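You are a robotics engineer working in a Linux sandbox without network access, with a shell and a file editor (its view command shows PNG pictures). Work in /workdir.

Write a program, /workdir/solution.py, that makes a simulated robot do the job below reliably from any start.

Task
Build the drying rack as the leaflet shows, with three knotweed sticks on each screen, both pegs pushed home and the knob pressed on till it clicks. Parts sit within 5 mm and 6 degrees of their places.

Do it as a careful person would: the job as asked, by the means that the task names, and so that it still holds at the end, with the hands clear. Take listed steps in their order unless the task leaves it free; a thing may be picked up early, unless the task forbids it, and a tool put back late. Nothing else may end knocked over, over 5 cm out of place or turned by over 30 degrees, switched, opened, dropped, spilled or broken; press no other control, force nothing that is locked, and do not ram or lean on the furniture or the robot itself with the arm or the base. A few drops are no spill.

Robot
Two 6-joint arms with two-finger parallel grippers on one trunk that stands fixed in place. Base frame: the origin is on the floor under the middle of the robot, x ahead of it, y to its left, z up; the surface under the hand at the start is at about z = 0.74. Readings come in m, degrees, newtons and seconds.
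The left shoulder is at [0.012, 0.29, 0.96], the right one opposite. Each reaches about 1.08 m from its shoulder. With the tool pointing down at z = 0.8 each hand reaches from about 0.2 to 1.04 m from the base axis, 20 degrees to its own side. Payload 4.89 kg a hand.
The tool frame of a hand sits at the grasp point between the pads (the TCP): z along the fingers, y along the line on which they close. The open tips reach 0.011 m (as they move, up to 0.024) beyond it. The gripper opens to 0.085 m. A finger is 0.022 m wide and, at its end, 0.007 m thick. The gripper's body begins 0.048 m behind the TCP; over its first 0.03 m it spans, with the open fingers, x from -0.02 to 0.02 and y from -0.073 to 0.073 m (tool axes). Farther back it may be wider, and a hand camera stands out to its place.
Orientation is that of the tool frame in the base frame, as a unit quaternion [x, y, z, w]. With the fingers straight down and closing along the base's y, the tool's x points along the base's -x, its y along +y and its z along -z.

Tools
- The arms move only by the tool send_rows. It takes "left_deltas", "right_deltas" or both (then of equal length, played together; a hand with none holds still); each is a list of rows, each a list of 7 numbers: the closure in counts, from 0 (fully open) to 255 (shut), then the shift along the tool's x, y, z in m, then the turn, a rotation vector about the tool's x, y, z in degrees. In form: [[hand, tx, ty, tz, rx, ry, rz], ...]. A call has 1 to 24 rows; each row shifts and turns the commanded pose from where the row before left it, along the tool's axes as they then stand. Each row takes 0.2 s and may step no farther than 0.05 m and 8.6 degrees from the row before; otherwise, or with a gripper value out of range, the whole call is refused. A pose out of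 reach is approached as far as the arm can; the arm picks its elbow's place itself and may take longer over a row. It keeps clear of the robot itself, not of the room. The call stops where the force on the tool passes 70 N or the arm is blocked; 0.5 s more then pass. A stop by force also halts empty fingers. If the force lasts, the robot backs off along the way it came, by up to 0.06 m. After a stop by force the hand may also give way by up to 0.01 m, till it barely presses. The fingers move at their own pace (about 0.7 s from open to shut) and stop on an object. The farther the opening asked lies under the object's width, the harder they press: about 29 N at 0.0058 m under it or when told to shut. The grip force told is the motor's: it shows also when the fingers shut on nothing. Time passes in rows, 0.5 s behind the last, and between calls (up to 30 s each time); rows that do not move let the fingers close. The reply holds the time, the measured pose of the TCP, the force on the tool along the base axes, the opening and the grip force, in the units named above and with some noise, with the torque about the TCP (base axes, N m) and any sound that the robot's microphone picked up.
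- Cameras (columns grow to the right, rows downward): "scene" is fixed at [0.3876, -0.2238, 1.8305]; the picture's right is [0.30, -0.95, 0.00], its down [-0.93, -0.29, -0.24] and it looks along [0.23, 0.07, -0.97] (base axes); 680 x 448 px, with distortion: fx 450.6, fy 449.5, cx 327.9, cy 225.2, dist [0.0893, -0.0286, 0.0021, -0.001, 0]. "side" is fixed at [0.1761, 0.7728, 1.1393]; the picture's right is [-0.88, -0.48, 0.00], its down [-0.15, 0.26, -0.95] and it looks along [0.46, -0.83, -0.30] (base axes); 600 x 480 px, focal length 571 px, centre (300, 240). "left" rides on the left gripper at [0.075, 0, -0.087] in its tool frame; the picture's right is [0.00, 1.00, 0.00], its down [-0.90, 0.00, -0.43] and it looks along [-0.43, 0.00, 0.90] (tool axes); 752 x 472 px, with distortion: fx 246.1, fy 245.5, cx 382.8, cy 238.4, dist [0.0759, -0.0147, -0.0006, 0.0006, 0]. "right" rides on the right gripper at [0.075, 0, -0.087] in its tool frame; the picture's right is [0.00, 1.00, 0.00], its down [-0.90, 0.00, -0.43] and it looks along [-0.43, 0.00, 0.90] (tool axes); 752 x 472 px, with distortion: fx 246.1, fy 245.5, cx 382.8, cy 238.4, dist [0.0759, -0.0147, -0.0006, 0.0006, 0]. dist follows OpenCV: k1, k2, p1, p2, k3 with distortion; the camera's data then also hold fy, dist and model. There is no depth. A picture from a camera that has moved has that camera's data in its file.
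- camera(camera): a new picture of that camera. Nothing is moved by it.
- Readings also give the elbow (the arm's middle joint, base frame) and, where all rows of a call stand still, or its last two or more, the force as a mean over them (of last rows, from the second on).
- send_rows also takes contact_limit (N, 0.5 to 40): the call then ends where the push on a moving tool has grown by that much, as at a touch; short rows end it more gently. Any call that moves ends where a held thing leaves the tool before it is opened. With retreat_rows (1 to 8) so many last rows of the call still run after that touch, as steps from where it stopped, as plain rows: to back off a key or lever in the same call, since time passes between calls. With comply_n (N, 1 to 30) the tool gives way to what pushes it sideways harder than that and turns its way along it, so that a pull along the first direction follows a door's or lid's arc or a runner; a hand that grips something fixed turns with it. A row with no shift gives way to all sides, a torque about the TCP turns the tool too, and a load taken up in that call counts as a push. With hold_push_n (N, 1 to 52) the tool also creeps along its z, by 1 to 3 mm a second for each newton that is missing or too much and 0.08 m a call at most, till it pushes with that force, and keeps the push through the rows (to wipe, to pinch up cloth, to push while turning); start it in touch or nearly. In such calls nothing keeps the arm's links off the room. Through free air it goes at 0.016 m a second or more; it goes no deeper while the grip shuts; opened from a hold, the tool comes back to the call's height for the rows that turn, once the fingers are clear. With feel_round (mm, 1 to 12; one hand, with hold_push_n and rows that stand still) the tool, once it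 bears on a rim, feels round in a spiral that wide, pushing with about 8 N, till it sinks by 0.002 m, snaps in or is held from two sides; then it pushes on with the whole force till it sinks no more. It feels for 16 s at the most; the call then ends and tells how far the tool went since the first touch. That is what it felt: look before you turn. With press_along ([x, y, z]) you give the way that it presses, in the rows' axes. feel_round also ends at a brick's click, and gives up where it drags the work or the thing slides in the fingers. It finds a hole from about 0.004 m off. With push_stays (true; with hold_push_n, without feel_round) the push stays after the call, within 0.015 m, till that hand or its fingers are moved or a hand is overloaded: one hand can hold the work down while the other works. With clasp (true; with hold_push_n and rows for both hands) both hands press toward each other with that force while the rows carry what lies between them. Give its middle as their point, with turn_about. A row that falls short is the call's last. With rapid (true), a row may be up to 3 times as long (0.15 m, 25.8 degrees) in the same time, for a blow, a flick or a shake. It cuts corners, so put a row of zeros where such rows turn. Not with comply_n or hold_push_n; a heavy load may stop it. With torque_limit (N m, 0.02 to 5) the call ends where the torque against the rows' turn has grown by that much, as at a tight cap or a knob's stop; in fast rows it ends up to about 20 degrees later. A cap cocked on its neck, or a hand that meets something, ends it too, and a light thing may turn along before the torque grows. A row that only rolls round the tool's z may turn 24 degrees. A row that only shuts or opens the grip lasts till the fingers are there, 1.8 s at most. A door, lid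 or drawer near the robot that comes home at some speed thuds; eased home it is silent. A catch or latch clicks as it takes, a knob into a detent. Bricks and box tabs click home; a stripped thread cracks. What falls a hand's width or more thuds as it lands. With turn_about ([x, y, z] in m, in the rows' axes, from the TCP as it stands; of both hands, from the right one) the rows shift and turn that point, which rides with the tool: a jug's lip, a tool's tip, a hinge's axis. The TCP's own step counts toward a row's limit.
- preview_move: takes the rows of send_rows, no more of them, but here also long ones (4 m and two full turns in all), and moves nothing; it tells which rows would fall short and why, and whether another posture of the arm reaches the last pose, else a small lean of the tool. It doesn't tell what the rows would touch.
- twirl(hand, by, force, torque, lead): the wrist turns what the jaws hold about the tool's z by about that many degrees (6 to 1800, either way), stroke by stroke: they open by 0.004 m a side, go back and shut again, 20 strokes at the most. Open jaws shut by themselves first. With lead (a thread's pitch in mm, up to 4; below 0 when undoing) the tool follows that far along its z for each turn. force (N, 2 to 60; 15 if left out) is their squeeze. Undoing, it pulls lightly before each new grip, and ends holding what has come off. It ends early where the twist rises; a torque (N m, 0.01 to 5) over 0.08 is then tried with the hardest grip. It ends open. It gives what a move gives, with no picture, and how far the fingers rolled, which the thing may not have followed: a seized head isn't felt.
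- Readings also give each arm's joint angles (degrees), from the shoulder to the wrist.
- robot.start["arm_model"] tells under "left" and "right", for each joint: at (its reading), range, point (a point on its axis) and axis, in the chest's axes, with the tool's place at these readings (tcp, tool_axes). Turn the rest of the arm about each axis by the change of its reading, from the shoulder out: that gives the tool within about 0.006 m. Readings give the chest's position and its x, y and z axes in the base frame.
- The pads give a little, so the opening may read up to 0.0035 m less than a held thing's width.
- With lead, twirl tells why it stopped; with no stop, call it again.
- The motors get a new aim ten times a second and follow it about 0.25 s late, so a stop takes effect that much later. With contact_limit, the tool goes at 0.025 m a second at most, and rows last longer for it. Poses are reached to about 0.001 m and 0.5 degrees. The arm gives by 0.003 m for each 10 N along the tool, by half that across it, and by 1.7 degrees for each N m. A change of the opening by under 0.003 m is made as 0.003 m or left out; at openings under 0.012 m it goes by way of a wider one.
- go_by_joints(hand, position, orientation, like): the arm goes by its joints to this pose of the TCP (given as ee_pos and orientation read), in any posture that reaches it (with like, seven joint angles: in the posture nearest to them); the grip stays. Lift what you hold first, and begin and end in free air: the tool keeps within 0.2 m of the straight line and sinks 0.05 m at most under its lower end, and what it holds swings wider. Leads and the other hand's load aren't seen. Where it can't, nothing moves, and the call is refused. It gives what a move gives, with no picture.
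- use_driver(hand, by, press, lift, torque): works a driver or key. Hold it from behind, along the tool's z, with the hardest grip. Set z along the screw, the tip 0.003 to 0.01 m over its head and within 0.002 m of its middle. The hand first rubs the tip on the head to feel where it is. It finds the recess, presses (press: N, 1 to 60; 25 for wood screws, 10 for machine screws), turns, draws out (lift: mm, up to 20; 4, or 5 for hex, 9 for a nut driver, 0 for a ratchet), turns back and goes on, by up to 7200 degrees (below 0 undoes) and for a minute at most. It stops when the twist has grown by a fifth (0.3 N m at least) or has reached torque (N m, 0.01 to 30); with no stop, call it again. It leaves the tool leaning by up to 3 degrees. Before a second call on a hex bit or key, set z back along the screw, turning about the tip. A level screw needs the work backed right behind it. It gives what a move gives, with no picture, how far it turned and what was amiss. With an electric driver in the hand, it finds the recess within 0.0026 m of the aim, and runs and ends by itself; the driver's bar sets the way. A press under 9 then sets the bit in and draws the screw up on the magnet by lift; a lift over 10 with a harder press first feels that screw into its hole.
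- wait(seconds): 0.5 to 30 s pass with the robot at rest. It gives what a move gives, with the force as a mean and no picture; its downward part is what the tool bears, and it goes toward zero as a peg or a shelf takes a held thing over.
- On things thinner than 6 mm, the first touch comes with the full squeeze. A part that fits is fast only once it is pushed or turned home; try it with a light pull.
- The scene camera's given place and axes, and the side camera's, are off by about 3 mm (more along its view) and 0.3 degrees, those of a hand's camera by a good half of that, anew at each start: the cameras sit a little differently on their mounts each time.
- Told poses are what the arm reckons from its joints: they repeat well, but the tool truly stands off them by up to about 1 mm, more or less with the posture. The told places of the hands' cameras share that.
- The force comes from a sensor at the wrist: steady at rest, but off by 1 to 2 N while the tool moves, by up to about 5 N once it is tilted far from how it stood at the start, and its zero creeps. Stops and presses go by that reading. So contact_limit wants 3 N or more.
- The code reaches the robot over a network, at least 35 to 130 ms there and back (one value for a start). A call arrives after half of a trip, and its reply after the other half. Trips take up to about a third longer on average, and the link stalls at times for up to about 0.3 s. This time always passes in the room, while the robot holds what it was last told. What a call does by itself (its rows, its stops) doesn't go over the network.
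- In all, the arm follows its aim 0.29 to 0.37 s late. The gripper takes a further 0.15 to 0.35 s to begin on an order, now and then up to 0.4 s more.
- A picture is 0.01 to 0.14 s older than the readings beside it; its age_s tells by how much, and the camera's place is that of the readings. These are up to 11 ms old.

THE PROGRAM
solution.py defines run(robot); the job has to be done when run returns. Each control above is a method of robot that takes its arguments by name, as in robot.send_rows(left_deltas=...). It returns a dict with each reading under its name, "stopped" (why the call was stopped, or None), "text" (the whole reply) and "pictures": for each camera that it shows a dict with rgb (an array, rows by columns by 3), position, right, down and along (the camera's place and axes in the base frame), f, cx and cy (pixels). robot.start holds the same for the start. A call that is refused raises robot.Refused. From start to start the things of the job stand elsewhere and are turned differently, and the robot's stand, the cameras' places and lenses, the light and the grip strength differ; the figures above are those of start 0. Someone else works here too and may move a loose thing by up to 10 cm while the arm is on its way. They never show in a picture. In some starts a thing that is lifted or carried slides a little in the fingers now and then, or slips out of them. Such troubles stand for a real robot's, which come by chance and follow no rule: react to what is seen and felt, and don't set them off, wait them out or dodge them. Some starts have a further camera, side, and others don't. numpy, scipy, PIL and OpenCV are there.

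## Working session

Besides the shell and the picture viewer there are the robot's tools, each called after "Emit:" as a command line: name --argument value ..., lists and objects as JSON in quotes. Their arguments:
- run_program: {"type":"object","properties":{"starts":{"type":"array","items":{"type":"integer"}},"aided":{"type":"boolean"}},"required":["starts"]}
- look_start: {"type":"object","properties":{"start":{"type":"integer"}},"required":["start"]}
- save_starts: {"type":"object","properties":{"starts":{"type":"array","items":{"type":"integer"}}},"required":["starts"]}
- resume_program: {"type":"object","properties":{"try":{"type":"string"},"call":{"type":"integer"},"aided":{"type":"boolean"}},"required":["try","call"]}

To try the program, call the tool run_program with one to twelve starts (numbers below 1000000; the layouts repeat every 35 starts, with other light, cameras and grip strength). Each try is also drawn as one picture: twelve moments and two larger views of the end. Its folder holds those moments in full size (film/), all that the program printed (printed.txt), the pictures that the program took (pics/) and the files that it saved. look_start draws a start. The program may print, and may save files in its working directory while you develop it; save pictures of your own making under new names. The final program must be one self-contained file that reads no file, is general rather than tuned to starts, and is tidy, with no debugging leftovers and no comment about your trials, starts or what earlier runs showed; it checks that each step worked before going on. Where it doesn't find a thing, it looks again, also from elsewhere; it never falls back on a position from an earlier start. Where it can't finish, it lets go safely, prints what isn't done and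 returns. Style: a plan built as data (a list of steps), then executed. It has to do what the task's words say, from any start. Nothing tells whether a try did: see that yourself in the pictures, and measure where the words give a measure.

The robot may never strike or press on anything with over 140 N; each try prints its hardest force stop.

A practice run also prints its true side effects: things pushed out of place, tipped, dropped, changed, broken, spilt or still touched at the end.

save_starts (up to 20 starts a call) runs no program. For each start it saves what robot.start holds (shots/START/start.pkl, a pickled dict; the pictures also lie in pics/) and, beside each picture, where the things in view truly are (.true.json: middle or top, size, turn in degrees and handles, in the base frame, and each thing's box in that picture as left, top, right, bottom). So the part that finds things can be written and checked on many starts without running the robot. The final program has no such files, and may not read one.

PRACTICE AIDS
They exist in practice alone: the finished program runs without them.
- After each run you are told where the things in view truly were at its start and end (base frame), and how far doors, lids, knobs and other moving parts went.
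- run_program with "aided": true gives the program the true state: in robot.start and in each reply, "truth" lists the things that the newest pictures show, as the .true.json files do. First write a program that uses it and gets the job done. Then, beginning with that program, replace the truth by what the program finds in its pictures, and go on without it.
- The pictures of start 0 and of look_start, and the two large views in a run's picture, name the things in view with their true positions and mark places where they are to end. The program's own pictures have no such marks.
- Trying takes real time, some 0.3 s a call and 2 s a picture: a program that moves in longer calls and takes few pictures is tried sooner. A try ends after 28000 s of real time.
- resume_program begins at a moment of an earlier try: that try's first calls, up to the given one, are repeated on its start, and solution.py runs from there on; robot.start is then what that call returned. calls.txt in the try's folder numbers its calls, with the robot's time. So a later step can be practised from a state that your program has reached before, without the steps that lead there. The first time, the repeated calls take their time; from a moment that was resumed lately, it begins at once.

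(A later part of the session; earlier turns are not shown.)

View /workdir/work/m.png

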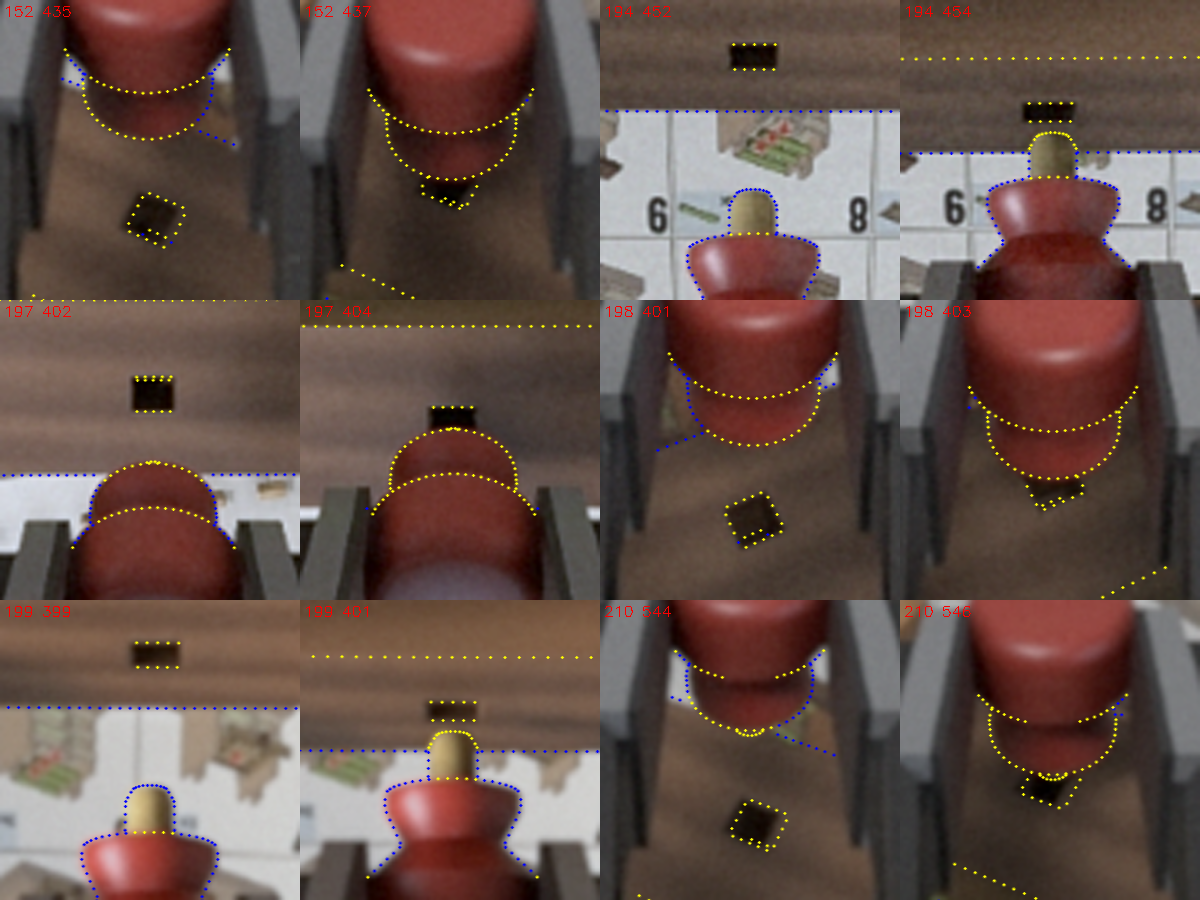

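```bash
cd /workdir; wc -l src/*; cat src/a_geo.py src/b_shapes.py
```

```text
   206 src/a_geo.py
    93 src/b_shapes.py
   272 src/c_vis.py
   258 src/d_find.py
   162 src/e_arm.py
   157 src/f_plan.py
   221 src/g_world.py
   215 src/h_choose.py
   204 src/i_look.py
   313 src/j_job.py
   164 src/z_dev.py
  2265 total
import copy
import itertools
from collections import Counter
from contextlib import suppress
from dataclasses import dataclass, field, replace
from functools import cached_property, lru_cache, partial, reduce

import cv2
import numpy as np
from numpy.linalg import inv
from scipy.optimize import linprog
from scipy.spatial import ConvexHull
from scipy.spatial.transform import Rotation

MM = 0.001
X, Y, Z = np.eye(3)


# ---------------------------------------------------------------------------
# Poses: 4 x 4 matrices in metres; angles are given in degrees
# ---------------------------------------------------------------------------

def pose(position=(0, 0, 0), rotation=np.eye(3)):
    T = np.eye(4)
    T[:3, :3], T[:3, 3] = rotation, position
    return T


def shift(x=0.0, y=0.0, z=0.0):
    """A pure translation, given in millimetres."""
    return pose(np.array([x, y, z]) * MM)


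def turn(axis, degrees):
    return pose(rotation=cv2.Rodrigues(np.asarray(axis, float) * np.radians(degrees))[0])


def apply(T, points):
    return points @ T[:3, :3].T + T[:3, 3]


def unit(v):
    return v / np.maximum(np.linalg.norm(v, axis=-1, keepdims=True), 1e-12)


def rotvec(R):
    return Rotation.from_matrix(R[:3, :3]).as_rotvec()


def heading(v):
    return float(np.degrees(np.arctan2(v[1], v[0])))


def nudged(T, twist):
    """T after a shift and a turn (radians) along its own axes."""
    return T @ pose(twist[:3], cv2.Rodrigues(np.asarray(twist[3:], float))[0])


def twist_between(A, B):
    D = inv(A) @ B
    return np.r_[D[:3, 3], rotvec(D)]


def apart(A, B):
    """Distance in millimetres and angle in degrees between two poses."""
    twist = twist_between(A, B)
    return np.linalg.norm(twist[:3]) / MM, np.degrees(np.linalg.norm(twist[3:]))


def between(A, B, share):
    return nudged(A, share * twist_between(A, B))


def swept(*poses, stride):
    """The poses, with so many in between that no step is over `stride` millimetres or 7.5 degrees."""
    result = [poses[0]]
    for a, b in zip(poses, poses[1:]):
        distance, angle = apart(a, b)
        count = int(max(distance / stride, angle / 7.5)) + 1
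        result += [between(a, b, (k + 1) / count) for k in range(count)]
    return result


# ---------------------------------------------------------------------------
# Shapes: unions of convex pieces, with points sampled along their edges
# ---------------------------------------------------------------------------

def span(value):
    return (-value, value) if np.isscalar(value) else value


def box(x, y, z):
    """Corners of a box; each extent is a (low, high) pair or a half width."""
    return np.array(list(itertools.product(span(x), span(y), span(z))), float)


def loft(*boxes):
    return np.vstack([box(*b) for b in boxes])


def lathe(*rings, sides=24):
    """Points of a convex body of revolution about z, from (radius, z) rings."""
    a = np.linspace(0, 2 * np.pi, sides, endpoint=False)
    return np.vstack([np.c_[r * np.cos(a), r * np.sin(a), np.full(sides, z)] for r, z in rings])


def mirrored(pieces, axis):
    return list(pieces) + [p * (1 - 2 * axis) for p in pieces]


class Shape:
    """Built from point clouds in millimetres, one for each convex piece. A plain one is mere ground in pictures."""

    def __init__(self, pieces, spacing=3.0, plain=False):
        self.plain = plain
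        self.corners = [np.asarray(p, float) * MM for p in pieces]
        planes, samples, volumes = [], [], []
        for index, points in enumerate(self.corners):
            hull = ConvexHull(points)
            planes.append(np.unique(hull.equations.round(7), axis=0))
            volumes.append(hull.volume)
            samples += [(index, *s) for s in self._edge_samples(hull, spacing * MM)]
        most = max(map(len, planes))
        self.planes = np.array([np.vstack([p] + [p[:1]] * (most - len(p))) for p in planes])
        owner, point, tangent, first, second = (np.array(c) for c in zip(*samples))
        self.skeleton = np.vstack([point, [p.mean(0) for p in self.corners]])
        exposed = np.ones(len(point), bool)
        for probe in (first - second, second - first, first + second):
            depth = self.distances(point + 0.1 * MM * unit(probe))
            depth[np.arange(len(point)), owner] = 1.0
            exposed &= depth.min(1) > 1e-6
        self.points, self.tangents = point[exposed], tangent[exposed]
        self.faces = np.stack([first[exposed], second[exposed]], 1)
        self.creased = (first * second).sum(1)[exposed] < np.cos(np.radians(50))
        every = np.vstack(self.corners)
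        self.low, self.high = every.min(0), every.max(0)
        self.middle = (self.low + self.high) / 2
        self.centroid = np.average([p.mean(0) for p in self.corners], axis=0, weights=volumes)
        self.radius = np.linalg.norm(every - self.middle, axis=1).max()

    @staticmethod
    def _edge_samples(hull, spacing):
        normals = hull.equations[:, :3]
        for facet, neighbours in enumerate(hull.neighbors):
            for corner, other in enumerate(neighbours):
                if other > facet and normals[facet] @ normals[other] < 0.9999:
                    a, b = hull.points[np.delete(hull.simplices[facet], corner)]
                    count = int(np.linalg.norm(b - a) / spacing + 0.87) or 1
                    for share in (np.arange(count) + 0.5) / count:
                        yield a + share * (b - a), unit(b - a), normals[facet], normals[other]

    def distances(self, points):
        """For each point and piece a lower bound of the distance; negative inside."""
        flat = self.planes.reshape(-1, 4)
        return (points @ flat[:, :3].T + flat[:, 3]).reshape(len(points), *self.planes.shape[:2]).max(2)

    def box_distance(self, points):
        return np.maximum(self.low - points, points - self.high).max(-1)

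    def cast(self, eye, rays):
        """How many ray lengths from the eye each ray first meets the shape; inf if never. Each may have its own eye."""
        reach = np.full(len(rays), np.inf)
        near = np.linalg.norm(np.cross(unit(rays), self.middle - eye), axis=1) <= self.radius
        if near.any():
            flat, layout = self.planes.reshape(-1, 4), (-1, *self.planes.shape[:2])
            slope = (rays[near] @ flat[:, :3].T).reshape(layout)
            slope[np.abs(slope) < 1e-12] = 1e-12
            t = -((eye[near] if eye.ndim > 1 else eye) @ flat[:, :3].T + flat[:, 3]).reshape(layout) / slope
            enter = np.where(slope < 0, t, 0.0).max(2)
            leave = np.where(slope > 0, t, np.inf).min(2)
            reach[near] = np.where((0 < enter) & (enter < leave), enter, np.inf).min(1)
        return reach


def first_hits(eye, rays, placed):
    """How many ray lengths from the eye each ray first meets one of the (shape, pose) pairs."""
    return np.min([np.full(len(rays), np.inf), *(shape.cast(apply(inv(T), eye), rays @ T[:3, :3]) for shape, T in placed)], 0)


def gap(shape, T, other, U, enough=0.02):
    """A lower bound of the distance between two placed shapes, capped at `enough`."""
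    least = enough
    if np.linalg.norm(apply(T, shape.middle) - apply(U, other.middle)) < shape.radius + other.radius + enough:
        for a, b, into in ((shape, other, inv(U) @ T), (other, shape, inv(T) @ U)):
            points = apply(into, a.skeleton)
            points = points[b.box_distance(points) < least]
            if len(points):
                least = min(least, b.distances(points).min())
    return least


def resting(shape, T, others, level=True):
    """The pose after a shape has sunk and tipped onto what lies under it; what it barely overlaps does not count.

    If it is `level` already, it tips only on uneven ground.
    """
    points, centroid = apply(T, shape.skeleton[::1 + len(shape.skeleton) // 400]), apply(T, shape.centroid)
    down, head_start = np.broadcast_to(-Z, points.shape), 0.012
    drops = np.max([first_hits(points + head_start * Z + 2 * MM * aside, down, others) for aside in (X, -X, Y, -Y)], 0)
    drops = np.minimum(drops - head_start, 0.3)
    steepest = 0 if level and np.ptp(points[:, 2] - drops) < MM else 0.4
    levers = (points - centroid)[:, :2]
    rise, *slopes = linprog([1, *[MM] * 4], -np.c_[np.ones(len(points)), levers, -levers], drops,
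                            bounds=[(None, None), *[(0, steepest)] * 4]).x
    along_x, along_y = np.subtract(slopes[:2], slopes[2:])
    return pose(centroid + rise * Z) @ turn((along_y, -along_x, 0), np.degrees(1)) @ pose(-centroid) @ T


# ---------------------------------------------------------------------------
# The parts and the hand, in millimetres
# ---------------------------------------------------------------------------

TABLE_Z = 0.740
MAT_Z = 0.749
SLOT_X = 66.4
SIDE_HEIGHT = 141.5
RUNNER_TOPS = (15.1, 57.3, 99.5)
NOTCH_PITCH = 34.0


def plate(length, width, z, holes):
    """A plate with square-cornered holes along x, each (centre, half length, half width)."""
    pieces, x = [], -length
    for centre, half, across in holes:
        pieces += [box((x, centre - half), width, z), *mirrored([box((centre - half, centre + half), (across, width), z)], Y)]
        x = centre + half
    return pieces + [box((x, length), width, z)]


def side_pieces():
    """Origin between the lower shoulders, runners towards +x."""
    pieces = [box(5, 55, (0, SIDE_HEIGHT)), loft((5, 30, (-20.5, 0)), (3, 28, (-24.5, -24.5))),
              box(5, 12, (SIDE_HEIGHT, 153.1)), *mirrored([box(5, (4.7, 12), (153.1, 163))], Y),
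              loft((5, 12, (163, 168)), (2.6, 9.5, (172.5, 172.5)))]
    return pieces + [loft(((5, 13), 55, (z - 7, z - 2.4)), ((5, 13), 50.3, (z, z))) for z in RUNNER_TOPS]


def screen_pieces():
    """Origin under the middle notch, pull towards -y."""
    half = [loft(((52, 60), (-55.6, 46), (0, 12)), ((54, 58), (55, 55), (2, 10))),
            *(box((x - 4.9, x + 4.9), (-55.6, 47), (0.5, 4)) for x in (18, 36)),
            *mirrored([box((33.2, 38.8), y, (4, 11.8)) for y in ((8.9, 25.1), (42.9, 46.5))], Y)]
    return [box(69, (-61.1, -55.6), (0, 22)), box(7.5, (-78.7, -61.1), (3.4, 20.7)),
            box(4.9, (-55.6, 47), (0.5, 4)), box(52, (47, 53), (0, 9.2)), *mirrored(half, X)]


HALF_TURN = turn(Z, 180)
BASE = Shape(plate(95, 62, (-32, 0), [(-SLOT_X, 5.7, 30.7), (SLOT_X, 5.7, 30.7)]), 4)
SIDE = Shape(side_pieces())
SCREEN = Shape(screen_pieces())
STICK = Shape([lathe((radius, -end), (radius, end))[:, [2, 0, 1]] for radius, end in ((7.8, 48.8), (3.8, 49.1))])
RAIL = Shape(plate(100, 22, (0, 12), [(-SLOT_X, 5.8, 13), (0, 4.4, 4.4), (SLOT_X, 5.8, 13)]), 2)
PEG = Shape([box((-15.2, 0), 6.5, (-3.9, 13.6)), loft(((0, 20.3), 3.9, 3.9), ((26.2, 26.2), 2.5, 2.5))], 1.2)
KNOB = Shape([lathe((2.9, -10.1), (4, -8.1), (4, 0)), lathe((10.9, 0), (10.9, 2), (8, 8.2)),
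              lathe((8, 8.2), (13.8, 14), (13.8, 25), (11.7, 27.4))], 1.5)
KNOB_HOLDER = Shape(plate(15, 15, (0, 12), [(0, 4.6, 4.6)]), 2)
SIDE_HOLDER = Shape([p + (0, 0, -25) for p in plate(18, 43, (0, 24.5), [(0, 5.7, 30.7)])], 5)
LEAFLET = Shape([apply(turn(Y, 30), box((0, 2), 210, (0, 300)))], 8, plain=True)
TABLE = Shape([box(2000, 2000, (-100, 0))], 2000, plain=True)
CLEATS = Shape([box(6.5, 2.75, 3) + (31 * k - 0.8, y, 7.5) for k in np.arange(-4.5, 5) for y in (50.25, 110.75)], plain=True)
MATS = [Shape([box(150, half, 4.5)], 8, plain=True) for half in (153, 143.5)]

CAMERA_MOUNT = pose((0.075, 0, -0.087), np.array([[0, 1, 0], [-0.9031, 0, -0.4294], [-0.4294, 0, 0.9031]]).T)
FULL_OPENING = 85.2


def tip_depth(opening):
    """How far the fingertips reach beyond the TCP; the pads swing on a link."""
    return np.sqrt(57.5 ** 2 - (opening / 2 - 5.6) ** 2) - 33.0


def pad_pieces(opening):
    inner, tip = opening / 2, tip_depth(opening)
    return mirrored([loft((11, (inner, inner + 6.5), (tip - 37.5, tip - 1.5)), (9.5, (inner, inner + 6.5), (tip, tip)))], Y)


OPEN_PADS = Shape([p + (0.15, 0, 0.5) for p in pad_pieces(FULL_OPENING)], 1)


@lru_cache(maxsize=None)
def hand_shapes(opening):
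    """The fingertips and the rest of the hand, in the tool's frame."""
    inner, tip = opening / 2, tip_depth(opening)
    swing = 0.8 * (1 - opening / FULL_OPENING) - 0.12
    knuckle = (30.6 + 31.7 * np.cos(swing), -83.5 + 31.7 * np.sin(swing))
    pivot, heel = (inner + 7.5, tip - 44.5), (inner + 25.5, tip - 51)

    def joints(half_width, *centres):
        return np.vstack([lathe((6.5, -half_width), (6.5, half_width), sides=8)[:, [2, 0, 1]] + (0, *c) for c in centres])

    def prism(half_width, *corners):
        return np.array([(x, y, z) for x, z in corners for y in span(half_width)])

    backing = box(11, (inner + 6.5, inner + 12.5), (tip - 40, tip - 6))
    links = [np.vstack([joints(15, pivot), joints(20, (13.2, -77.5))]), joints(15, pivot, heel, knuckle, (30.6, -83.5))]
    body = [loft((14, 15, (-48, -48)), (14, 39, (-98, -80))), lathe((38, -97), (38, -145), sides=12),
            box((-54, -30), 16, (-118, -82))]
    camera = [prism(13, (62, -93), (87, -81), (97, -101), (72, -113)), prism(6, (36, -108), (36, -121), (70, -94), (74, -104))]
    return Shape([*pad_pieces(opening), *mirrored([backing], Y)], 3), Shape([*mirrored(links, Y), *body, *camera], 6)
```

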